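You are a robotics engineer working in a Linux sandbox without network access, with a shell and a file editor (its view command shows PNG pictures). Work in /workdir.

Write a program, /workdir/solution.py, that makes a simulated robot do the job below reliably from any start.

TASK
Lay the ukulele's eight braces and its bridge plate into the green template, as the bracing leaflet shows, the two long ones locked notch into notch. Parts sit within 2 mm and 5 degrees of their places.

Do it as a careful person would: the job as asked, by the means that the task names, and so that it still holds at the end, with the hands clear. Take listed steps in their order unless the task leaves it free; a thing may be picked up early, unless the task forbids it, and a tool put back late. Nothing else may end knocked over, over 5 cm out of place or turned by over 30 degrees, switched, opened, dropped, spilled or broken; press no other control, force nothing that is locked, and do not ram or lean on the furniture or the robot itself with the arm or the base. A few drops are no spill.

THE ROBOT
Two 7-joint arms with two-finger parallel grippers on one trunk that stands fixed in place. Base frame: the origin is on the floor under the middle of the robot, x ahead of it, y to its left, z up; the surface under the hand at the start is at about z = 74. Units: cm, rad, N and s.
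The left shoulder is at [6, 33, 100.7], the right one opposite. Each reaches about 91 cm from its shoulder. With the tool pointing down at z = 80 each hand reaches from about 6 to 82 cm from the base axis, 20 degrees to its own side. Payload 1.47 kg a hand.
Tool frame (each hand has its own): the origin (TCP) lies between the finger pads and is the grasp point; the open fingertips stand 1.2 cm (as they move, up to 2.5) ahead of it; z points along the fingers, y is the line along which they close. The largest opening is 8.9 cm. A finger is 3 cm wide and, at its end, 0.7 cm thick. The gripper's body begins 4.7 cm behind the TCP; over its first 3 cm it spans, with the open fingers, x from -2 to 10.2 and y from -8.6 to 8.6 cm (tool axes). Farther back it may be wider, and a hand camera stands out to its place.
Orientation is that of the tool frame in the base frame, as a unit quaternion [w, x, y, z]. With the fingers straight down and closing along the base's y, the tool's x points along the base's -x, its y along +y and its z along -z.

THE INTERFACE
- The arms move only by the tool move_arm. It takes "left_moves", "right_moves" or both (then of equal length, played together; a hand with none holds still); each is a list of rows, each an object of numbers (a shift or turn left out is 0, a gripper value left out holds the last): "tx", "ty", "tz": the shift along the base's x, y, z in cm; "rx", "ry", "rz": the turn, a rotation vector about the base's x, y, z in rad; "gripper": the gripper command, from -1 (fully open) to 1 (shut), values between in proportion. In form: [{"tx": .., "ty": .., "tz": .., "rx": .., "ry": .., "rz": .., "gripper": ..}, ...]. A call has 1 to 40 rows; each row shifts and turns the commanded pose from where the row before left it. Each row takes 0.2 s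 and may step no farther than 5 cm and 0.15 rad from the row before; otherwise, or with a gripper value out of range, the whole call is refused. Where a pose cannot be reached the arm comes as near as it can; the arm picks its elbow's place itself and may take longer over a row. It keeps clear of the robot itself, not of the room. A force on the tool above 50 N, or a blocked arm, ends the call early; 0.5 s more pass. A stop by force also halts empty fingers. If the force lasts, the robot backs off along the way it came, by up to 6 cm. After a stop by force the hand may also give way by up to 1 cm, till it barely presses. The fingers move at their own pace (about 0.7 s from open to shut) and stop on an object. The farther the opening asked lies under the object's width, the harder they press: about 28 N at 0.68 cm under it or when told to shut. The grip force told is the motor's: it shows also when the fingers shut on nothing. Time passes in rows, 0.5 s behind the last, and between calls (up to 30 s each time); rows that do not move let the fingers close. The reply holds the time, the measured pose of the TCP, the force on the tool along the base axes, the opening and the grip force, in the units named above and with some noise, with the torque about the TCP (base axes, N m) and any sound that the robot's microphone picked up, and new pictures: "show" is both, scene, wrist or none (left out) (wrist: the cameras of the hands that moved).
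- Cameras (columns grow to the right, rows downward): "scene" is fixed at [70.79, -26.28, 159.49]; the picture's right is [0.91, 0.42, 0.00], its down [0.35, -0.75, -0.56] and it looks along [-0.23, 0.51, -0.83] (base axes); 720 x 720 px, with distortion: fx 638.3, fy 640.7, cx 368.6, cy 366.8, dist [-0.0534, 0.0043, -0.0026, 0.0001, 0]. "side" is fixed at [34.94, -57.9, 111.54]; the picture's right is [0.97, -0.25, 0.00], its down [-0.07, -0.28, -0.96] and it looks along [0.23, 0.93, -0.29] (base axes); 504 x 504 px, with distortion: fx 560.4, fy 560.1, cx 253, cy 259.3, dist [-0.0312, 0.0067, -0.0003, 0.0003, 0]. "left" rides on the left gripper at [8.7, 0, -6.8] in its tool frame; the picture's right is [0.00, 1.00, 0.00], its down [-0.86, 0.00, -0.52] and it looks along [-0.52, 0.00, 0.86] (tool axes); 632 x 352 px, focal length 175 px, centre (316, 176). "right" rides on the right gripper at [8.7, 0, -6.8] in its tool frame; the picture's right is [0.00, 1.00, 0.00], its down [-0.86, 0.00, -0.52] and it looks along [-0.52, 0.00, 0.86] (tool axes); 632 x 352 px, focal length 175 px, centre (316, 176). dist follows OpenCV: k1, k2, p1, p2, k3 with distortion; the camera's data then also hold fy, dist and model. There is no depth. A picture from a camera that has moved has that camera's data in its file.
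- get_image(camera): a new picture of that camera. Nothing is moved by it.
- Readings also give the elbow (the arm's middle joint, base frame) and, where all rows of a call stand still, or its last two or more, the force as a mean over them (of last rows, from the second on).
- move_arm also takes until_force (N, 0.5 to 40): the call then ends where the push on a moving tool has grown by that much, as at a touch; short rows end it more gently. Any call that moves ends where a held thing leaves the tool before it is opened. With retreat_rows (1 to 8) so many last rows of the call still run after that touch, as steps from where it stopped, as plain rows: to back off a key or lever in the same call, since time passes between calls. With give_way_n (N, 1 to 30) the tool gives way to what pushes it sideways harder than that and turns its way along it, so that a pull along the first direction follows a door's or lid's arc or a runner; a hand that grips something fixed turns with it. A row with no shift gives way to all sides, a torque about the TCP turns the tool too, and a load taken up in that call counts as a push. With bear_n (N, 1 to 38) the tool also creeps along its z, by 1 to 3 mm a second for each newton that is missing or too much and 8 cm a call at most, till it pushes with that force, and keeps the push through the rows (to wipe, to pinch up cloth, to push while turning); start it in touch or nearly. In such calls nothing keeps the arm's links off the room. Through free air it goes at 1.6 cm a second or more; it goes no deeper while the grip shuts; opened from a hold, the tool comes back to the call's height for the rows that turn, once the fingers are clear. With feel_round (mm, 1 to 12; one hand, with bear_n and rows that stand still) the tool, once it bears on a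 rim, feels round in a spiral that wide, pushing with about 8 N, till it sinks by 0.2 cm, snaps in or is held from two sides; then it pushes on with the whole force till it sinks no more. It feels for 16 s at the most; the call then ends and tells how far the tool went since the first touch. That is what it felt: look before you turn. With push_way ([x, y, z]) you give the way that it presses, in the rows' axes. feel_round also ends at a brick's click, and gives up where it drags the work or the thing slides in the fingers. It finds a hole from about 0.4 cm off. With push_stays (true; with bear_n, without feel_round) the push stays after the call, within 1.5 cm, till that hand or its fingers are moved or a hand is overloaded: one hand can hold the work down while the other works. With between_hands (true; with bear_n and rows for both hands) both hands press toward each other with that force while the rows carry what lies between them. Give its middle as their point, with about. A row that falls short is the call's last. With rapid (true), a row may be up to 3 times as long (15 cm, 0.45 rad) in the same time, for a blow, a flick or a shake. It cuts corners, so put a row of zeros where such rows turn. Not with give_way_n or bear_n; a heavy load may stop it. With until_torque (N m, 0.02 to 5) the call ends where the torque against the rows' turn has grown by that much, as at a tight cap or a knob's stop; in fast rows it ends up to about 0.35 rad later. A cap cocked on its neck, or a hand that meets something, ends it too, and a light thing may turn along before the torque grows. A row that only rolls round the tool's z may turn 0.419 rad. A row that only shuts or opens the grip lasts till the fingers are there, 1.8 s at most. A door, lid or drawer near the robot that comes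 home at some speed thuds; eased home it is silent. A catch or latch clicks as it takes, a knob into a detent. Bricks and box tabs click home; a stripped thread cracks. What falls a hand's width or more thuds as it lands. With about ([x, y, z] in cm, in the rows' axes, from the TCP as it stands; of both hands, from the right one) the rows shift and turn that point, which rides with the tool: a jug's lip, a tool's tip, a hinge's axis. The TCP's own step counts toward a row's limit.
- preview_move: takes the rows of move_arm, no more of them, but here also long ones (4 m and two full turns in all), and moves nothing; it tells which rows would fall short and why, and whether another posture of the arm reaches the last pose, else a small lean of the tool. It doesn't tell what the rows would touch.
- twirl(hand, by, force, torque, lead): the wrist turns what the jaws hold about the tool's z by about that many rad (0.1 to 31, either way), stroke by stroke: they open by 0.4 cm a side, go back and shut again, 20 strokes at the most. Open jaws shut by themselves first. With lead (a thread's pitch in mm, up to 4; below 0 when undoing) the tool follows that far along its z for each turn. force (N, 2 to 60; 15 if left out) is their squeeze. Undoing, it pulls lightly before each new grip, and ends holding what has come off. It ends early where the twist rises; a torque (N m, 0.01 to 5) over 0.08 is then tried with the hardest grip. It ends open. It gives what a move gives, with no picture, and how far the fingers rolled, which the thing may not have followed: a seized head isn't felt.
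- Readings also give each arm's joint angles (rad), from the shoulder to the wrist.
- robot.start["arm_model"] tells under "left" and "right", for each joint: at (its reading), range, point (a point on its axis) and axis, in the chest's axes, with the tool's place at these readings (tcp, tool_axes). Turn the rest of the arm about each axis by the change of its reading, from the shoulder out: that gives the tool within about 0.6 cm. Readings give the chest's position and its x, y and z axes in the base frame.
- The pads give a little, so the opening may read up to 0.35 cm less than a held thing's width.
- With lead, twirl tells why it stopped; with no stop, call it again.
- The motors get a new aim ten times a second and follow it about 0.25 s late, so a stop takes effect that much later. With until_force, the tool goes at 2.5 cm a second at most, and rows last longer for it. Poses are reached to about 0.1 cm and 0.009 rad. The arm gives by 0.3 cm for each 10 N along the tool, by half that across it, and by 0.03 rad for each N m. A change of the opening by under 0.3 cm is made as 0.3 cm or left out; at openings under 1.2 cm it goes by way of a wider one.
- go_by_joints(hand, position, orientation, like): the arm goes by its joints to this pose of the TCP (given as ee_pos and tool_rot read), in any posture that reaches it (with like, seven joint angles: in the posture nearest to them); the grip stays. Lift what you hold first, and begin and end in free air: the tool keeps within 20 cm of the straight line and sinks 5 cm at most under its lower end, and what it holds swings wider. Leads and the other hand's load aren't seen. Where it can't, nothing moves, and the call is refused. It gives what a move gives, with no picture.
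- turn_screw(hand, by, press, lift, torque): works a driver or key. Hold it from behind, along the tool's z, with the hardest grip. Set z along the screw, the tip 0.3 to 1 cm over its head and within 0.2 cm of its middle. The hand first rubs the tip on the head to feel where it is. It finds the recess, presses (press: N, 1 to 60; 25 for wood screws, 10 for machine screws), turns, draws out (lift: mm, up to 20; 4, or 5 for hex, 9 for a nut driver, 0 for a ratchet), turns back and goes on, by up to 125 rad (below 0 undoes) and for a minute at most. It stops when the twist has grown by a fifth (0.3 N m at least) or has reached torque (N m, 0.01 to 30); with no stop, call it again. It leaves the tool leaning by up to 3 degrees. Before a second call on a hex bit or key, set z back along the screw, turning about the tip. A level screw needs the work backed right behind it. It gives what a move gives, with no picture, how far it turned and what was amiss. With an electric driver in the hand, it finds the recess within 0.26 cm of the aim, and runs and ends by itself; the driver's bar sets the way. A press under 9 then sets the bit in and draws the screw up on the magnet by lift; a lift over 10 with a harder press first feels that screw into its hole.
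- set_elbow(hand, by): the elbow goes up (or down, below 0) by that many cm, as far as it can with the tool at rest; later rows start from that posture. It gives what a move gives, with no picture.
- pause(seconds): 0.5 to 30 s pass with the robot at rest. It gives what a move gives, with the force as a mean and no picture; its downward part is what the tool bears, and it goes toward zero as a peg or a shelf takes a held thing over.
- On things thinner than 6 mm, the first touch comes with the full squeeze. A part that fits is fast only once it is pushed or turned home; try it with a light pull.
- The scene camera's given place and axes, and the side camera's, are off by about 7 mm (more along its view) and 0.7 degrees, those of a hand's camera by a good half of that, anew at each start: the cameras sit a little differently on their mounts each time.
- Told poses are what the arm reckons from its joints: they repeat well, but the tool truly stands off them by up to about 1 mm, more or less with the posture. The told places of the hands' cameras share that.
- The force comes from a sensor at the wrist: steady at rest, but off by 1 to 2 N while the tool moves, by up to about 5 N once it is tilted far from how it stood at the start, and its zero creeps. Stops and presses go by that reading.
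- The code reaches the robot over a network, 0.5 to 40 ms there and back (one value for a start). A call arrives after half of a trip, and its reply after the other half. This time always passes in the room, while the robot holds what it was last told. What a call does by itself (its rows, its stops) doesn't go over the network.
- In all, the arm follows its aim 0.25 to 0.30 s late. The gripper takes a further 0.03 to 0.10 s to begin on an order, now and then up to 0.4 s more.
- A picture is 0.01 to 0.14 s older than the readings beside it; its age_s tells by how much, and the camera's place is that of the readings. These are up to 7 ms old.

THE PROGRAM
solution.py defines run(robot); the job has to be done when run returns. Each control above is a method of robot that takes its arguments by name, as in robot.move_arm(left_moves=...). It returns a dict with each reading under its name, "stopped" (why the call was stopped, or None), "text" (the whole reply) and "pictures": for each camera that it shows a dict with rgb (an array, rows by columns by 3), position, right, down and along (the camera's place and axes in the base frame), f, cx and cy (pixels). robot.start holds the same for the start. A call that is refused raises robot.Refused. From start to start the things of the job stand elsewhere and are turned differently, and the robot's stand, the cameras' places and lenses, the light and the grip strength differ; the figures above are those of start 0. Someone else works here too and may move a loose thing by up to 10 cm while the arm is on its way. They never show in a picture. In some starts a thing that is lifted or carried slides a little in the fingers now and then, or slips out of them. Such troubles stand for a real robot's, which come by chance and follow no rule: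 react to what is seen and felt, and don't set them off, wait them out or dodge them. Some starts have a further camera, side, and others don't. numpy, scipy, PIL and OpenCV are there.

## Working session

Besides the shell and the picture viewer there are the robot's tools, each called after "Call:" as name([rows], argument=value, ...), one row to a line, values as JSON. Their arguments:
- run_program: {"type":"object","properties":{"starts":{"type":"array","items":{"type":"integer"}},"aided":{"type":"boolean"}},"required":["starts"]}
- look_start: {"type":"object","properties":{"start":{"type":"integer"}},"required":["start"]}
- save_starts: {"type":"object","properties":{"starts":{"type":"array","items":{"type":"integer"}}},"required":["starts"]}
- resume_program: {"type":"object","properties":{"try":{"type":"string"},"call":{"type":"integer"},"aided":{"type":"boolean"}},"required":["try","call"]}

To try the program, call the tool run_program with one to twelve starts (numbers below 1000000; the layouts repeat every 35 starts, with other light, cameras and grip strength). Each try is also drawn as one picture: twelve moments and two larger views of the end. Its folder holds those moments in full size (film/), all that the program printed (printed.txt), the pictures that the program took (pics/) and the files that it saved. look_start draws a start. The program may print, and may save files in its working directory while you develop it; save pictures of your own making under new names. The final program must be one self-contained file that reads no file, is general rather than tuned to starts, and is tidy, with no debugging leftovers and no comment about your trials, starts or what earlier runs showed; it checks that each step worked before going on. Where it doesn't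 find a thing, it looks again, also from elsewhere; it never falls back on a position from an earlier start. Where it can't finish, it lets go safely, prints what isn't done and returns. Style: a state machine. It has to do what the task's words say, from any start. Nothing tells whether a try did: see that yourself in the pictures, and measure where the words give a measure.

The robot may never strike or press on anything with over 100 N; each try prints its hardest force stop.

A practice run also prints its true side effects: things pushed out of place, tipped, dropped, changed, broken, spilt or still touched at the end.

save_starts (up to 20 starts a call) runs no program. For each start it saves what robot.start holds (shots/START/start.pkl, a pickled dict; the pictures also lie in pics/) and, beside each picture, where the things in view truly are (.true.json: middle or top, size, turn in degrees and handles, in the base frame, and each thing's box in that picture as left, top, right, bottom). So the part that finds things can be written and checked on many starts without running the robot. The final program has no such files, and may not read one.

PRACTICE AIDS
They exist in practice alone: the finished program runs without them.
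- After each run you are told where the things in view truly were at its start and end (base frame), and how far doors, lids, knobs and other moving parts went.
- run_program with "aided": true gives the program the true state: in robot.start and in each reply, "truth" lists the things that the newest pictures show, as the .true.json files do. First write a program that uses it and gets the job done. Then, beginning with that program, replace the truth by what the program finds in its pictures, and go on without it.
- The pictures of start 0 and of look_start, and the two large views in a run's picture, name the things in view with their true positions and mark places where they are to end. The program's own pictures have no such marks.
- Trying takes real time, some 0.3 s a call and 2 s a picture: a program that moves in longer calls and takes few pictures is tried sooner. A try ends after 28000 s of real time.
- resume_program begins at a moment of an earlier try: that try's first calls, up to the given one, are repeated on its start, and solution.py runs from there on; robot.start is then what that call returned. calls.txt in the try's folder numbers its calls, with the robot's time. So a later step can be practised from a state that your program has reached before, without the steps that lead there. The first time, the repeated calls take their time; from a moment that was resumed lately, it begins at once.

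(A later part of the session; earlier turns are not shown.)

```bash
cd /workdir && ls && cat build.sh && wc -l src/*.py && cat src/a_head.py src/b_model.py
```

```text
build.sh
pics
runs
shots
solution.py
src
src_bak1
src_bak2
start0
w
#!/bin/sh
cd /workdir; cat src/[a-c]_*.py src/d_view.py src/[e-k]_*.py src/dev_log.py $1 > solution.py; python3 -c "import solution"
    40 src/a_head.py
   157 src/b_model.py
   207 src/c_arm.py
   218 src/d_view.py
    86 src/dev_log.py
   292 src/e_parts.py
    97 src/f_room.py
   345 src/g_plan.py
   641 src/h_job.py
    34 src/x_drag.py
    22 src/x_ins.py
    17 src/x_probe.py
    30 src/x_survey.py
  2186 total
"""Lays the ukulele's braces and bridge plate into the green template."""
from collections import Counter
from copy import copy
from dataclasses import dataclass, replace
from functools import lru_cache, partial
from itertools import product

import cv2
import numpy as np
from scipy.spatial.transform import Rotation

rad = np.radians
UP = np.array([0.0, 0.0, 1.0])
DOWN = np.diag([-1.0, 1.0, -1.0])


def turn(vector):
    return Rotation.from_rotvec(vector).as_matrix()


def turn_of(matrix):
    return Rotation.from_matrix(matrix).as_rotvec()


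def about_z(angle):
    return turn([0.0, 0.0, angle])


def wrap(angle, period=2 * np.pi):
    return (angle + period / 2) % period - period / 2


def unit(angle):
    return np.array([np.cos(angle), np.sin(angle)])


def at(xy, z):
    return np.array([xy[0], xy[1], z], float)


# ---------------------------------------------------------------- the kit
# Template frame: origin where the two long slots cross, v toward the neck, heights from its top.

SLOT_DEPTH = 0.38
SLOT_PLAY = 0.05               # on each side of a part
TEMPLATE_OVER_TABLE = 2.26
BOARD_OVER_TABLE = 1.6
BOARD = (-13.9, 13.9, -20.05, 17.7, 3.0)     # u from, to; v from, to; corner radius
# The template's edge: its distance from the origin every 10 degrees, from the neck round to the tail.
TEMPLATE_EDGE = (15.9, 16.0, 16.3, 15.9, 14.4, 11.9, 9.5, 8.3, 8.0, 8.2, 9.0, 10.7, 13.5, 16.1, 17.7, 18.4, 18.6, 18.5, 18.3)
NOTCH_AT = -2.0                # along a cross brace, from its middle


@dataclass(frozen=True)
class Kind:
    name: str
    length: float
    width: float
    height: float
    end_height: float
    scallop: float             # length of each carved end
    grip_height: float         # of the fingertips over the part's underside
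    short_side: float = 0.0    # of the trapezoid plate, which lies toward its +y
    notch: str = ""
    toppled: "Kind" = None     # the brace that this is, lying on its side with its top toward +y

    @property
    def standing(self):
        return self.toppled or self

    @property
    def handed(self):
        """Whether a half turn makes a difference."""
        return bool(self.notch or self.short_side or self.toppled)

    def top(self, s):
        rise = np.clip((self.length / 2 - np.abs(s)) / self.scallop, 0, 1)
        return self.end_height + (self.height - self.end_height) * rise ** 2

    def corners(self, play=0.0):
        a, b = self.length / 2 + play, self.width / 2 + play
        if self.short_side:
            return np.array([[-a - 1.4 * play, -b], [a + 1.4 * play, -b],
                             [self.short_side / 2 + 0.4 * play, b], [-self.short_side / 2 - 0.4 * play, b]])
        return np.array([[-a, -b], [a, -b], [a, b], [-a, b]])


LOWER = Kind("lower cross brace", 21.0, 0.7, 1.5, 0.35, 3.5, 0.5, notch="top")
UPPER = Kind("upper cross brace", 21.0, 0.7, 1.5, 0.35, 3.5, 0.5, notch="under")
NECK = Kind("neck brace", 10.4, 1.4, 0.8, 0.45, 3.0, 0.33)
TRANSVERSE = Kind("transverse bar", 15.8, 0.9, 1.6, 0.4, 3.5, 0.5)
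PLATE = Kind("bridge plate", 10.8, 2.4, 0.4, 0.4, 1.0, 0.0, short_side=6.0)
LONG_TONE = Kind("long tone bar", 14.0, 0.6, 1.3, 0.4, 3.2, 0.5)
SHORT_TONE = Kind("short tone bar", 10.0, 0.6, 1.2, 0.4, 3.2, 0.5)
FINGER = Kind("finger brace", 3.6, 0.6, 1.0, 0.45, 1.35, 0.42)
REST = Kind("plate rest", 5.4, 4.0, 0.8, 0.8, 1.0, 0.0)


@lru_cache(None)
def postures(kind):
    """A part standing, and on its side if it can lie so."""
    if kind is PLATE:
        return (kind,)
    return kind, Kind(kind.name, kind.length, kind.height, kind.width, kind.width, kind.scallop, 0.1, toppled=kind)


@dataclass(frozen=True)
class Slot:
    kind: Kind
    u: float
    v: float
    angle: float
    side: int = 1              # the wall, along the part's y, that the part is laid against

    def corners(self):
        return self.kind.corners(SLOT_PLAY) @ about_z(self.angle)[:2, :2].T + [self.u, self.v]


SLOTS = (                      # in the leaflet's order
    Slot(LOWER, 1.414, -1.414, rad(-45), side=-1),
    Slot(UPPER, -1.414, -1.414, rad(225)),
    Slot(NECK, 0.0, 13.66, 0.0),
    Slot(TRANSVERSE, 0.0, 10.96, 0.0),
    Slot(PLATE, 0.0, -5.786, 0.0),
    Slot(LONG_TONE, -0.4, -10.97, rad(-14)),
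    Slot(SHORT_TONE, -0.6, -14.37, rad(-14)),
    Slot(FINGER, 7.43, -3.79, rad(225)),
    Slot(FINGER, -7.43, -3.79, rad(-45)),
)


@dataclass
class Frame:
    """A place and axes in the base frame."""
    origin: np.ndarray
    axes: np.ndarray

    @staticmethod
    def level(xy, z, yaw):
        return Frame(at(xy, z), about_z(yaw))

    @property
    def yaw(self):
        return float(np.arctan2(self.axes[1, 0], self.axes[0, 0]))

    def out(self, points):
        return points @ self.axes.T + self.origin

    def into(self, points):
        return (points - self.origin) @ self.axes

    def then(self, inner):
        return Frame(self.out(inner.origin), self.axes @ inner.axes)

    def relative(self, other):
        return Frame(self.into(other.origin), self.axes.T @ other.axes)

    def inverse(self):
        return Frame(-self.origin @ self.axes, self.axes.T)

    def nudged(self, six):
        return self.then(Frame(np.array(six[:3], float), turn(six[3:])))

    def half_turned(self):
        return self.nudged([0, 0, 0, 0, 0, np.pi])


def rim(corners, spacing, margin=0.0):
    """Points along a polygon's sides, with the outward normals there."""
    points, normals = [], []
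    for a, b in zip(corners, np.roll(corners, -1, axis=0)):
        length = np.linalg.norm(b - a)
        d = (b - a) / length
        s = np.linspace(margin, length - margin, max(3, int(length / spacing)))
        points.append(a + s[:, None] * d)
        normals.append(np.tile([d[1], -d[0]], (len(s), 1)))
    return np.vstack(points), np.vstack(normals)


def outside(corners, points):
    """Distance of points outside a convex polygon (less at its corners, below 0 within)."""
    d = np.roll(corners, -1, axis=0) - corners
    normals = np.stack([d[:, 1], -d[:, 0]], 1) / np.linalg.norm(d, axis=1)[:, None]
    return (points[..., :2] @ normals.T - np.sum(corners * normals, 1)).max(-1)


def outside_board(template, points):
    u0, u1, v0, v1, radius = BOARD
    q = template.into(points)[..., :2] - [(u0 + u1) / 2, (v0 + v1) / 2]
    q = np.abs(q) - [(u1 - u0) / 2 - radius, (v1 - v0) / 2 - radius]
    return np.linalg.norm(np.maximum(q, 0), axis=-1) + np.minimum(q.max(-1), 0) - radius


def flat(points, z=0.0):
    return np.concatenate([points, np.broadcast_to(np.asarray(z, float), points.shape[:-1])[..., None]], -1)
```

```bash
cd /workdir && cat src/c_arm.py
```

```text
# ---------------------------------------------------------------- the arms

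SHOULDER = {"left": np.array([6.0, 33.0, 100.7]), "right": np.array([6.0, -33.0, 100.7])}
WRIST_MIDDLE = -np.pi          # tool yaw less the arm's heading, with the last joint at zero
WRIST_RANGE = rad(155)
CAMERA_ON_TOOL = np.array([8.7, 0.0, -6.8])
GIVE = 0.03                    # cm for each N along the tool
ARM_REACH = 64.0               # shoulder to wrist joint, not quite stretched


def heading(hand, p):
    return np.arctan2(p[1] - SHOULDER[hand][1], p[0] - SHOULDER[hand][0])


def wound(hand, p, yaw):
    """The same yaw, in the winding that the last joint allows at p."""
    middle = heading(hand, p) + WRIST_MIDDLE
    return middle + wrap(yaw - middle)


def attitude(yaw, tilt=(0.0, 0.0)):
    """Tool axes for a yaw and a lean (about the tool's x and y) off straight down."""
    return about_z(yaw) @ DOWN @ turn([tilt[0], tilt[1], 0.0])


def yaw_and_tilt(axes):
    lean = np.cross(-UP, axes[:, 2])
    lean *= np.arccos(np.clip(-axes[2, 2], -1, 1)) / max(np.linalg.norm(lean), 1e-9)
    upright = turn(-lean) @ axes
    return np.arctan2(-upright[1, 0], -upright[0, 0]), (upright.T @ lean)[:2]


def pose_of(frame):
    return (frame.origin, *yaw_and_tilt(frame.axes))


def between(a, b, t):
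    """The pose at that share of the way from a to b. The lean changes evenly in the base's axes."""
    p, yaw = (u + t * (v - u) for u, v in zip(a[:2], b[:2]))
    leans = [attitude(pose[1])[:, :2] @ pose[2] for pose in (a, b)]
    return p, yaw, (leans[0] + t * (leans[1] - leans[0])) @ attitude(yaw)[:, :2]


def in_reach(hand, p, yaw, tilt=(0.0, 0.0), slack=0.0):
    if abs(wrap(yaw - heading(hand, p) - WRIST_MIDDLE)) > WRIST_RANGE:
        return False
    axis = attitude(yaw, tilt)[:, 2]
    flange = p - 24.7 * axis - SHOULDER[hand]
    across = flange - (flange @ axis) * axis
    wrist = flange - 7.6 * across / np.linalg.norm(across)
    span = np.linalg.norm(wrist)
    if not 28.0 < span < ARM_REACH + slack:
        return False
    rise = np.arcsin(wrist[2] / span) + np.arccos(min(1.0, (span ** 2 - 346) / (59.5 * span)))
    return np.cos(rise) > -0.2                   # the upper arm does not lean far back


def grip_for(opening):
    return float(np.clip(1.0 - opening / 4.44, -1.0, 1.0))


def tip_ahead(opening):
    """How far the fingertips stand ahead of the TCP."""
    return float(np.interp(opening, [0, 1.1, 1.8, 2.6, 4.4, 8.9], [2.43, 2.50, 2.53, 2.51, 2.36, 1.22]))


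class Slipped(Exception):
    """The held part has left the fingers."""


class Arm:
    """One arm, moved to absolute poses. Keeps track of the commanded pose."""

    def __init__(self, robot, hand):
        self.robot, self.hand = robot, hand
        self.held = None               # the part in the fingers, in the tool frame
        self.camera_error = np.zeros(6)
        self.white_balance = np.ones(3, np.float32)
        self.read(robot.start)
        self.resync()

    def read(self, reply):
        self.reply = reply
        w, x, y, z = reply[self.hand + "_tool_rot"]
        self.R = Rotation.from_quat([x, y, z, w]).as_matrix()
        self.p = np.array(reply[self.hand + "_ee_pos"], float)
        self.force = np.array(reply.get(self.hand + "_mean force", reply[self.hand + "_ft_force"]), float)
        self.opening = reply[self.hand + "_opening"]
        self.joints = np.array(reply[self.hand + "_joint angles"], float)

    def resync(self):
        """Takes the measured pose as the commanded one."""
        yaw, self.tilt = yaw_and_tilt(self.R)
        self.aim, self.yaw = self.p.copy(), wound(self.hand, self.p, yaw)

    @property
    def frame(self):
        return Frame(self.p, self.R)

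    @property
    def pose(self):
        return self.aim, self.yaw, self.tilt

    def rows(self, p, yaw, tilt, step):
        swing = np.hypot(yaw - self.yaw, np.linalg.norm(attitude(yaw, tilt)[:, 2] - attitude(self.yaw, self.tilt)[:, 2]))
        n = max(1, int(np.ceil(max(np.linalg.norm(p - self.aim) / step, swing / 0.12))))
        while True:
            axes = [attitude(*between(self.pose, (p, yaw, tilt), t)[1:]) for t in np.linspace(0, 1, n + 1)]
            turns = [turn_of(b @ a.T) for a, b in zip(axes, axes[1:])]
            if np.linalg.norm(turns, axis=1).max() < 0.145:
                break
            n += 1
        keys = ("tx", "ty", "tz", "rx", "ry", "rz")
        rows = [dict(zip(keys, map(float, np.r_[(p - self.aim) / n, by]))) for by in turns]
        self.aim, self.yaw, self.tilt = p, yaw, tilt
        return rows

    def send(self, rows, **options):
        """Plays the rows. False where the move was stopped on its way."""
        for first in range(0, len(rows), 40):
            last = first + 40 >= len(rows)
            extra = {k: v for k, v in options.items() if last or k != "show"}
            self.read(self.robot.move_arm(**{self.hand + "_moves": rows[first:first + 40]}, **extra))
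            if self.held and (self.opening < 0.2 or "left the tool" in (self.reply["stopped"] or "")):
                self.resync()
                raise Slipped
            if self.reply["stopped"] or "out of reach" in self.reply["text"]:
                aim = self.pose
                self.resync()
                if "on the row's line" in self.reply["text"]:
                    way = np.array([rows[0][key] for key in ("tx", "ty", "tz")])
                    self.aim, self.yaw, self.tilt = aim[0] + way * (way @ (self.p - aim[0])) / (way @ way), *aim[1:]
                    if "bear_n" in options:
                        self.aim[2] = self.p[2]
                return False
        if "bear_n" in options:
            self.aim[2] = self.p[2] - GIVE * options["bear_n"]
        return True

    def off_aim(self):
        """How far the tool stands from its commanded pose, as the shift of a point 12 cm out."""
        return max(np.linalg.norm(self.p - self.aim), 12 * np.linalg.norm(turn_of(self.R.T @ attitude(self.yaw, self.tilt))))

    def move(self, *poses, step=4.0, opening=None, rest=0, **options):
        """Goes through poses (position, yaw, tilt); what a pose leaves out stays."""
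        rows = []
        for pose in poses:
            p, yaw, tilt = (tuple(pose) + (None, None))[:3]
            p = np.array(p, float)
            rows += self.rows(p, self.yaw if yaw is None else wound(self.hand, p, yaw),
                              self.tilt if tilt is None else np.array(tilt, float), step)
        rows += [{} for _ in range(rest)]
        if opening is not None:
            rows[0]["gripper"] = grip_for(opening)
        return self.send(rows, **options)

    def shift(self, by, **options):
        return self.move((self.aim + by,), **options)

    def set_opening(self, opening, **options):
        return self.send([{"gripper": grip_for(opening)}, {}], **options)

    def let_go(self, gap):
        width, self.held = max(self.held.kind.width, self.opening), None
        self.set_opening(width + 2 * gap)

    def back_off(self, by):
        return self.shift(-by * self.R[:, 2], step=2.5)

    def feel(self, way, force=2.5, step=0.12, **options):
        """Moves slowly that way. True if it met something."""
        if not self.shift(way, step=step, until_force=force, **options):
            return True
        way = way / np.linalg.norm(way)
        short = (self.aim - self.p) @ way
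        if short > 0.25:
            self.aim = self.aim - short * way
        return short > 0.25

    def slide(self, way, usual, **options):
        """Feels along that way for a wall. A stop well short of the usual distance is tried again."""
        start, length = self.p, np.linalg.norm(way)
        if not self.feel(way, step=0.08, **options):
            return False
        gone = (self.p - start) @ way / length
        return gone > 0.7 * usual or self.feel(way * (1 - gone / length), step=0.08, **options)

    def askew(self):
        return abs(self.joints[2]) > 0.25

    def set_posture(self, p, yaw, tilt=(0.0, 0.0)):
        """Goes to a pose by the joints, with the elbow upright and the wrist unwound."""
        side = 1.0 if self.hand == "right" else -1.0
        twist = wrap(yaw - heading(self.hand, p) - WRIST_MIDDLE)
        like = [side * heading(self.hand, p), 0.1, 0.0, 1.9, 0.0, 1.1, -side * twist]
        x, y, z, w = Rotation.from_matrix(attitude(yaw, tilt)).as_quat()
        try:
            self.read(self.robot.go_by_joints(hand=self.hand, position=[float(v) for v in p],
                                              orientation=[float(v) for v in (w, x, y, z)],
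                                              like=[float(v) for v in like]))
        except self.robot.Refused:
            return
        self.aim, self.yaw, self.tilt = np.array(p, float), wound(self.hand, p, yaw), np.array(tilt, float)
        if self.off_aim() > 0.3:
            self.resync()
```

```bash
cd /workdir && sed -n 1,420p src/h_job.py
```

```text
# ---------------------------------------------------------------- the job

TABLE_GUESS = 74.0
DRAG_PRESS = 10.0
KINDS = (LOWER, NECK, TRANSVERSE, PLATE, LONG_TONE, SHORT_TONE, FINGER)     # UPPER has LOWER's outline

# Places of the camera, from the template's middle: x, y, z, and the hand's yaw and pitch in degrees.
OVER_TEMPLATE = ((-6, 5, 19, -45, 0), (6, 5, 19, -135, 0), (3, 0, 21, -180, 25), (6, -6, 19, -225, 0), (-6, -6, 19, -310, 0))
LEFT_SURVEY = ((2, -17, 24, -225, 20), (-18, -10, 22, -90, 15), (-18, 16, 22, -90, 15), (0, 26, 22, -90, 20))
RIGHT_OVER_TEMPLATE = ((-8, -14, 22, -90, 20), (-6, -16, 20, -135, 25))
RIGHT_SURVEY = ((14, -30, 21, -160, 20), (-10, -28, 22, -90, 20))
INSPECTION = ((-3, -9, 15, -135, 10), (3, 0, 15, -135, 10), (0, 9, 15, -90, 10))


def bearing(force):
    return {"bear_n": force, "push_way": [0, 0, -1]}


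def by_outline(kind):
    """The kind as which a part is first seen."""
    return LOWER if kind.standing.notch else kind.standing


def pinched(part, tool):
    """The part in the tool frame, once the fingers have centred it and squared it between them."""
    frame = tool.relative(part.frame)
    index = int(np.argmax(np.abs(frame.axes[1, :2])))            # 0 where it is held by its ends
    across = frame.axes[:, index] * np.sign(frame.axes[1, index])
    axes = turn(np.cross(across, [0, 1, 0]) / np.sinc(np.arccos(min(across[1], 1)) / np.pi)) @ frame.axes
    middle = frame.into(np.zeros(3)) * [index, 0, 0] + UP * part.kind.height / 2
    return Part(part.kind, Frame(frame.out(middle) * [1, 0, 1] - axes @ middle, axes))


class GiveUp(Exception):
    """The job cannot be finished."""


class Job:
    """A state machine: each state is a method that returns the next one."""

    def __init__(self, robot):
        self.robot = robot
        self.left, self.right = Arm(robot, "left"), Arm(robot, "right")
        self.arm = self.left           # the one at work; the other is parked
        self.template = self.room = self.rest = None
        self.loose = []                # parts outside their slots, as last seen
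        self.laid = {}                 # slot: part
        self.doubtful = []             # slots whose parts are to be felt again
        self.searched = []             # places that were looked at in vain
        self.blocked = []              # places on the table that proved to be taken
        self.slot = self.part = self.grasp = None
        self.attempts = Counter()

    # ---- keeping track

    @property
    def seat(self):
        return seat_of(self.room, self.slot)

    def count(self, what, limit):
        """How often this has been tried before; gives up beyond the limit."""
        self.attempts[self.slot, what] += 1
        if self.attempts[self.slot, what] > limit:
            raise GiveUp(f"could not {what}")
        return self.attempts[self.slot, what] - 1

    def others(self):
        """All things but the part in work."""
        things = [part for part in self.loose if part is not self.part] + list(self.laid.values())
        return things + [self.rest] * (self.rest is not None)

    def missing(self, kind):
        known = sum(by_outline(part.kind) is by_outline(kind) for part in self.loose + list(self.laid.values()))
        return known < sum(by_outline(slot.kind) is by_outline(kind) for slot in SLOTS)

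    def note(self, parts):
        """Takes newly seen parts into the list, in place of what was believed to lie there."""
        for part in parts:
            for old in [old for old in self.loose if overlap(old, part)]:
                if old.notch_known and part.kind.notch:
                    part.kind, part.notch_known = old.kind, True
                    if part.frame.axes[:, 0] @ old.frame.axes[:, 0] < 0:
                        part.frame = part.frame.half_turned()
                self.loose.remove(old)
            self.loose.append(part)
            if part.kind is PLATE and part.frame.origin[2] > self.room.table + 0.4:
                self.rest = Part(REST, Frame.level(part.frame.origin, self.room.table, part.frame.yaw))

    def doubt_near(self, part):
        """Laid parts near this one may have been disturbed."""
        self.doubtful = [slot for slot in reversed(SLOTS) if slot in self.laid and (
            slot in self.doubtful or part.distance(self.laid[slot].points()).min() < 2.0)]

    def shun(self, grasp):
        self.room.shunned += (grasp,)

    # ---- moving and looking

    def parking_pose(self, arm):
        x, y, _ = self.template.origin
        return np.array([x - 6, y + 10, 92.0] if arm is self.left else [42.0, -42.0, 95.0]), rad(-90), (0.0, 0.0)

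    def use(self, hand):
        arm = self.left if hand == "left" else self.right
        if arm is not self.arm:
            self.reach(self.parking_pose(self.arm))
            self.arm = arm
        return arm

    def travel(self, pose, **options):
        """Goes to a pose through free air, keeping the elbow upright. False if the hand did not get there."""
        arm = self.arm
        route = clear_route(self.room, arm, pose) if self.room else [arm.pose, pose]
        if arm.askew() and (self.room is None or self.room.clearance(
                Frame(route[0][0], arm.R).out(hand_points(round(arm.opening, 1))), []) > 1.5):
            arm.move(route.pop(0))
            arm.set_posture(*arm.pose)
        arrived = arm.move(*route, **options) and arm.off_aim() < 0.6
        if arm.off_aim() > 0.2:
            arm.resync()
        return arrived

    def reach(self, pose, **options):
        """Travels to a pose; failing that, once more from open air and in a fresh posture."""
        if self.travel(pose, **options):
            return True
        print("NOT ARRIVED", self.arm.p, pose, self.arm.reply["text"][:200])  # dev
        hub = self.template.out(np.array(HUB[self.arm.hand]) + 13 * UP)
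        self.arm.back_off(2.0)
        if self.travel((hub, self.arm.yaw, (0.0, 0.0))):
            self.arm.set_posture(hub, self.arm.yaw)
        return self.travel(pose, **options)

    def view(self):
        if self.arm.hand not in self.arm.reply["pictures"]:
            self.arm.send([{}], show="wrist")
        return View(self.arm)

    def look(self, camera, yaw, pitch):
        """A view from that place of the camera."""
        tilt = (0.0, pitch)
        self.travel((camera - attitude(yaw, tilt) @ CAMERA_ON_TOOL, yaw, tilt), rest=1, show="wrist")
        return self.view()

    def survey(self, places, again=0):
        """Views from places round the template, each time from a little elsewhere."""
        origin = self.template.origin + again * np.array([-1.5, -1.0, 2.0])
        return [self.look(origin + place[:3], *rad(place[3:])) for place in places]

    def look_at(self, part, height, aside):
        """A view of a part from above it or beside it, by whichever hand gets there best."""
        target, options = part.middle, []
        camera = at(target[:2] + aside * unit(part.frame.yaw + np.pi / 2), target[2] + height)
        for hand, yaw, pitch in product(("left", "right"), rad(np.arange(-180, 180, 15)), rad([0, 15, 30, 45])):
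            arm, axes = self.left if hand == "left" else self.right, attitude(yaw, (0.0, pitch))
            p = camera - axes @ CAMERA_ON_TOOL
            x, y, z = (target - camera) @ axes @ turn([0.0, -0.545, 0.0])
            if in_reach(hand, p, yaw, (0.0, pitch)) and 0.1 * z < x < 0.7 * z and abs(y) < 1.3 * z:
                if self.room.clearance(p + hand_points(0.0) @ axes.T, self.loose) > 1.0:
                    cost = 0.3 * abs(wound(hand, p, yaw) - arm.yaw) + abs(x / z - 0.4) + abs(y / z) + pitch
                    cost += 0.06 * part.kind.length * abs(np.cos(yaw - part.frame.yaw))      # the picture is widest across
                    options.append((cost + 5 * (arm is not self.arm), hand, yaw, pitch))
        if not options:
            return None
        _, hand, yaw, pitch = min(options)
        if self.use(hand).opening > 0.2:
            self.arm.set_opening(0.0)
        return self.look(camera, yaw, pitch)

    def balance_white(self, views):
        x, y, _ = self.template.origin
        colours, seen = Plan(x - 32, x - 16, y - 35, y + 25, TABLE_GUESS, 0.5).paint(views)
        if seen.any():
            grey = np.median(colours[seen], 0) / self.arm.white_balance
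            self.arm.white_balance = grey.mean() / grey

    # ---- states: measuring the place of work

    def get_ready(self):
        again = self.count("find the template", 4)
        view = self.look(np.array([50.0, 50.0 - 15.0 * again, 104.0]), rad(-180), 0.0) if again else self.view()
        self.template = find_template(view, TABLE_GUESS + TEMPLATE_OVER_TABLE)
        if self.template is None:
            return self.get_ready
        for arm in (self.right, self.left):
            arm.set_posture(*self.parking_pose(arm))
            arm.set_opening(0.0)
        return self.measure_template

    def measure_template(self):
        """Feels the template's height, and fits its place and the left camera's mounting to five views."""
        arm, views = self.arm, self.survey(OVER_TEMPLATE, self.count("measure the template", 3))
        self.balance_white(views)
        spot = self.template.out(np.array([-5.5, 0.5, tip_ahead(0.0)]))
        arm.move((spot + 6 * UP, rad(-270), (0.0, 0.0)), (spot + 1.5 * UP,))
        felt = arm.feel(-3.0 * UP, force=3)
        self.template.origin[2] = arm.p[2] - tip_ahead(0.0)
        arm.shift(12 * UP)
        template = calibrate(views, self.template, [1, 1, 1e-3, 1e-5, 1e-5, 0.05]) if felt else None
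        if template is None:
            return self.measure_template
        self.template = template
        return partial(self.measure_room, views)

    def measure_room(self, views):
        around = self.survey(LEFT_SURVEY, self.count("see the wall and the leaflet", 3))
        table = self.template.origin[2] - TEMPLATE_OVER_TABLE
        wall = find_wall(around[-1], self.template, table)
        leaflet = find_leaflet(views[1:4] + around[:1], self.template, table)
        if wall is None or leaflet is None:
            return partial(self.measure_room, self.survey(OVER_TEMPLATE, 1))
        self.room = Room(self.template, wall, leaflet)
        self.note(find_parts(views + around, self.room, KINDS))
        return self.measure_right_camera

    def measure_right_camera(self):
        self.use("right")
        for again in range(3):
            views = self.survey(RIGHT_OVER_TEMPLATE, again)
            self.balance_white(views)
            if calibrate(views, self.template, [1e-3, 1e-3, 1e-3, 1e-5, 1e-5, 1e-4]):
                break
        parts = find_parts(views + self.survey(RIGHT_SURVEY), self.room, KINDS)
        self.note([part for part in parts if part.middle[1] < self.template.origin[1] - 20])
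        return self.next_slot

    # ---- states: finding the part

    def next_slot(self):
        self.part, self.room.shunned = None, ()
        if self.doubtful:
            self.slot = self.doubtful.pop(0)
            return self.press
        self.slot = next((slot for slot in SLOTS if slot not in self.laid), None)
        return self.find_part if self.slot else self.inspect

    def find_part(self):
        kind = self.slot.kind
        fits = [part for part in self.loose if part.kind is kind
                or (by_outline(part.kind) is by_outline(kind) and not part.notch_known)]
        if not fits:
            return self.search
        self.part = min(fits, key=lambda part: (not part.stray, not part.notch_known,
                                                np.linalg.norm(part.middle - SHOULDER["left"])))
        unsure = self.part.kind.notch and not self.part.notch_known and not self.part.stray
        return self.find_notch if unsure else self.choose_grasp

    def search(self):
        """Looks over the whole table for the part, and then for anything that might be it."""
        kind, views = by_outline(self.slot.kind), []
        again = self.count("find the " + self.slot.kind.name, 5) % 3
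        if not self.missing(kind):               # one cross brace was taken for the other
            for part in self.loose:
                part.notch_known = False
            return self.find_part
        for hand, places in (("left", OVER_TEMPLATE[1::3] + LEFT_SURVEY), ("right", RIGHT_SURVEY)):
            self.use(hand).set_opening(0.0)
            seen = self.survey(places, again)
            self.note(find_parts(seen, self.room, KINDS + postures(kind)[1:]))
            if not self.missing(kind):
                return self.find_part
            views += seen
        hints = [hint for view in views for hint in likely_places(
                     [unexplained(view, self.room, kind, self.others())], kind, view.camera.origin, 20.0, [self.room.table + 2.0])
                 if all(np.linalg.norm((hint[1].origin - place)[:2]) > 4.0 for place in self.searched)]
        if not hints:
            return self.search
        self.part = Part(kind, max(hints, key=lambda hint: hint[0])[1])
        self.loose.append(self.part)
        self.searched.append(self.part.middle)
        return self.lost

    def lost(self):
        """The part is not as it was believed to lie: looks at that place from above and from both sides."""
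        self.count("keep track of the " + self.slot.kind.name, 10)
        believed, kind, self.part, views = self.part, by_outline(self.part.kind), None, []
        self.loose.remove(believed)
        for height, aside in ((21.0, 0.0), (15.0, 7.0), (15.0, -7.0)):
            view = self.look_at(believed, height, aside)
            if view:
                views.append(view)
                self.note(find_parts([view], self.room, KINDS + postures(kind)[1:]))
                if not self.missing(kind):
                    return self.find_part
        stray = views and find_stray(views, self.room, kind, believed.middle, self.others())
        if stray:
            self.loose.append(stray)
            self.doubt_near(stray)
        return self.find_part

    def find_notch(self):
        """Tells the two cross braces apart, and which way round they lie."""
        again = self.count("make out the notch", 12) % 3
        side = np.sign(self.part.frame.into(self.template.origin)[1])
        for aside in (11.0, -11.0, 7.0, -7.0):
            view = self.look_at(self.part, 14.0 + again, side * aside)
            if view is None:
                continue
            part = fit_part([view], self.part, ON_A_LEVEL, (5, 3, 2), [self.room.table_mask(view)])
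            top, under = notch_side(view, part, "top"), notch_side(view, part, "under")
            print("notch", round(top, 2), round(under, 2), round(part.certainty(1), 2))  # dev
            if part.score > 0.6 and max(abs(top), abs(under)) > 0.25:
                self.part.kind = LOWER if abs(top) > abs(under) else UPPER
                self.part.frame = part.frame if max(top, under, key=abs) > 0 else part.frame.half_turned()
                self.part.notch_known = True
                return self.find_part
        return self.lost

    # ---- states: getting hold of it

    def choose_grasp(self):
        self.count("get a hold on the " + self.slot.kind.name, 20)
        room, part, things = self.room, self.part, self.others()
        if self.rest and not part.stray and self.rest.distance(part.frame.out(np.array([2.0, 0.0, -0.1]))) < 0:
            things.remove(self.rest)             # the plate lies on it
        if part.stray:
            best = stray_grasp(room, part, things)
        else:
            best = direct_grasp(room, part, self.slot, things, self.laid.values())
        self.grasp = (best or end_grasp(room, part, things) or any_grasp(room, part, things, 0.5, 0.3, 30)
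                      or any_drag(room, part, things) or any_grasp(room, part, things, 0.28, 0.12, 99))
        if self.grasp is None:
            room.shunned = ()
            return self.lost
        return self.approach

    def approach(self):
        """Brings the hand short of the grasp, and measures the part again from there."""
        grasp, part = self.grasp, self.part
        self.use(grasp.hand)
        pose = (grasp.backed_off(LOOK_FROM), grasp.yaw, grasp.tilt) if part.stray else grasp.lookout(self.room, part).pose
        if not self.reach(pose, opening=grasp.opening, rest=1, show="wrist"):
            self.shun(grasp)
            return self.choose_grasp
        if not part.stray:
            view = self.view()
            masks = [self.room.table_mask(view)]
            fit = fit_part([view], part, ON_A_LEVEL, (8, 5, 3, 2), masks)
            print("off", part.frame.into(fit.frame.origin)[:2].round(1), round(fit.certainty(1), 2), end=" ")  # dev
            if fit.certainty(1) < 0.5:
                return self.lost
            self.grasp, part.frame = grasp.carried(part.frame, fit.frame), fit.frame
        return self.take if grasp.drag is None else self.drag

    def descend(self, above, below):
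        """Comes down to the grasp and feels on; how high over it the fingers have ended."""
        arm, grasp = self.arm, self.grasp
        arm.move((grasp.backed_off(LOOK_FROM), grasp.yaw, grasp.tilt), (grasp.backed_off(2.4),))
        if arm.move((grasp.backed_off(above),), step=0.5, until_force=6) and above:
            arm.feel(grasp.p - below * UP - arm.aim)
        off = arm.p - grasp.p
        print("down", off.round(2), end=" ")  # dev
        return off[2] if np.linalg.norm(off[:2]) < 0.4 else np.inf

    def missed(self):
        self.shun(self.grasp)
        self.arm.move((self.grasp.backed_off(LOOK_FROM),), step=2.5)
        return self.lost

    def drag(self):
        """Draws the part toward the open with the fingertips on its top, as long as they stay on it."""
        arm, shift = self.arm, self.grasp.drag
        if abs(self.descend(0.8, 0.6)) > 0.35:
            return self.missed
        start, stretches = arm.p, int(np.ceil(np.linalg.norm(shift) / 2.0))
        for _ in range(3):
            if arm.force[2] < DRAG_PRESS - 1.5:
                arm.shift(-0.045 * (DRAG_PRESS - arm.force[2]) * UP, step=0.1, rest=2)
        print("N%.1f" % arm.force[2], end=" ")  # dev
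        for _ in range(stretches):
            moved = arm.shift(shift / stretches, step=0.25, rest=2, until_force=DRAG_PRESS)
            print("n%.1f" % arm.force[2], end=" ")  # dev
            sideways = abs((arm.p - start) @ self.part.frame.axes[:, 1])
            if not moved or arm.force[2] < 0.4 * DRAG_PRESS or sideways > 3 * self.part.kind.width:
                break
        print("DRAG", shift.round(1), (arm.p - start).round(1), arm.force)  # dev
        self.part.frame = Frame(self.part.frame.origin + (arm.p - start) * [1, 1, 0], self.part.frame.axes)
        over = at(arm.p, arm.p[2] + 1.0)
        arm.move((over,), (over - 3.5 * arm.R[:, 2],), step=1.0)
        return self.choose_grasp

    def take(self):
        arm, part = self.arm, self.part
        if part.stray:
            high = self.descend(1.0, 0.2) - 0.15
        elif part.kind is PLATE or self.grasp.by_ends:           # too thin, unless the fingertips are right down
            high = self.descend(0.6, 0.3)
        else:
            high = self.descend(0.0, 0.0)
        if high > 0.3:
            return self.missed
        arm.set_opening(0.0)
        width = part.kind.length if self.grasp.by_ends else part.kind.width
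        if arm.opening < 0.2 or (abs(arm.opening - width + 0.1) > 0.3 and not part.stray):
            print("WRONG WIDTH", arm.opening)  # dev
            arm.set_opening(self.grasp.opening)
            return self.missed
        arm.held = pinched(part, arm.frame)
        arm.shift(2.0 * UP, step=1.0)
        if not self.grasp.direct:
            return self.set_aside
        return self.hand_over if part.kind.toppled else self.align

    def dropped(self):
        """The part has left the fingers."""
        arm = self.arm
        fell = arm.frame.then(arm.held.frame)
        self.part.kind, self.part.notch_known, arm.held = arm.held.kind, False, None
        on_board = outside_board(self.template, fell.origin) < 0
        self.part.frame = Frame.level(fell.origin, self.template.origin[2] if on_board else self.room.table, fell.yaw)
        arm.set_opening(self.grasp.opening)
        arm.back_off(LOOK_FROM)
        if np.linalg.norm(fell.origin - self.seat.origin) > 1.5:
            return self.lost
        self.loose.remove(self.part)
        return self.press

    def set_aside(self, before=0.0):
        """Puts the part down on the open table, to be taken afresh."""
```

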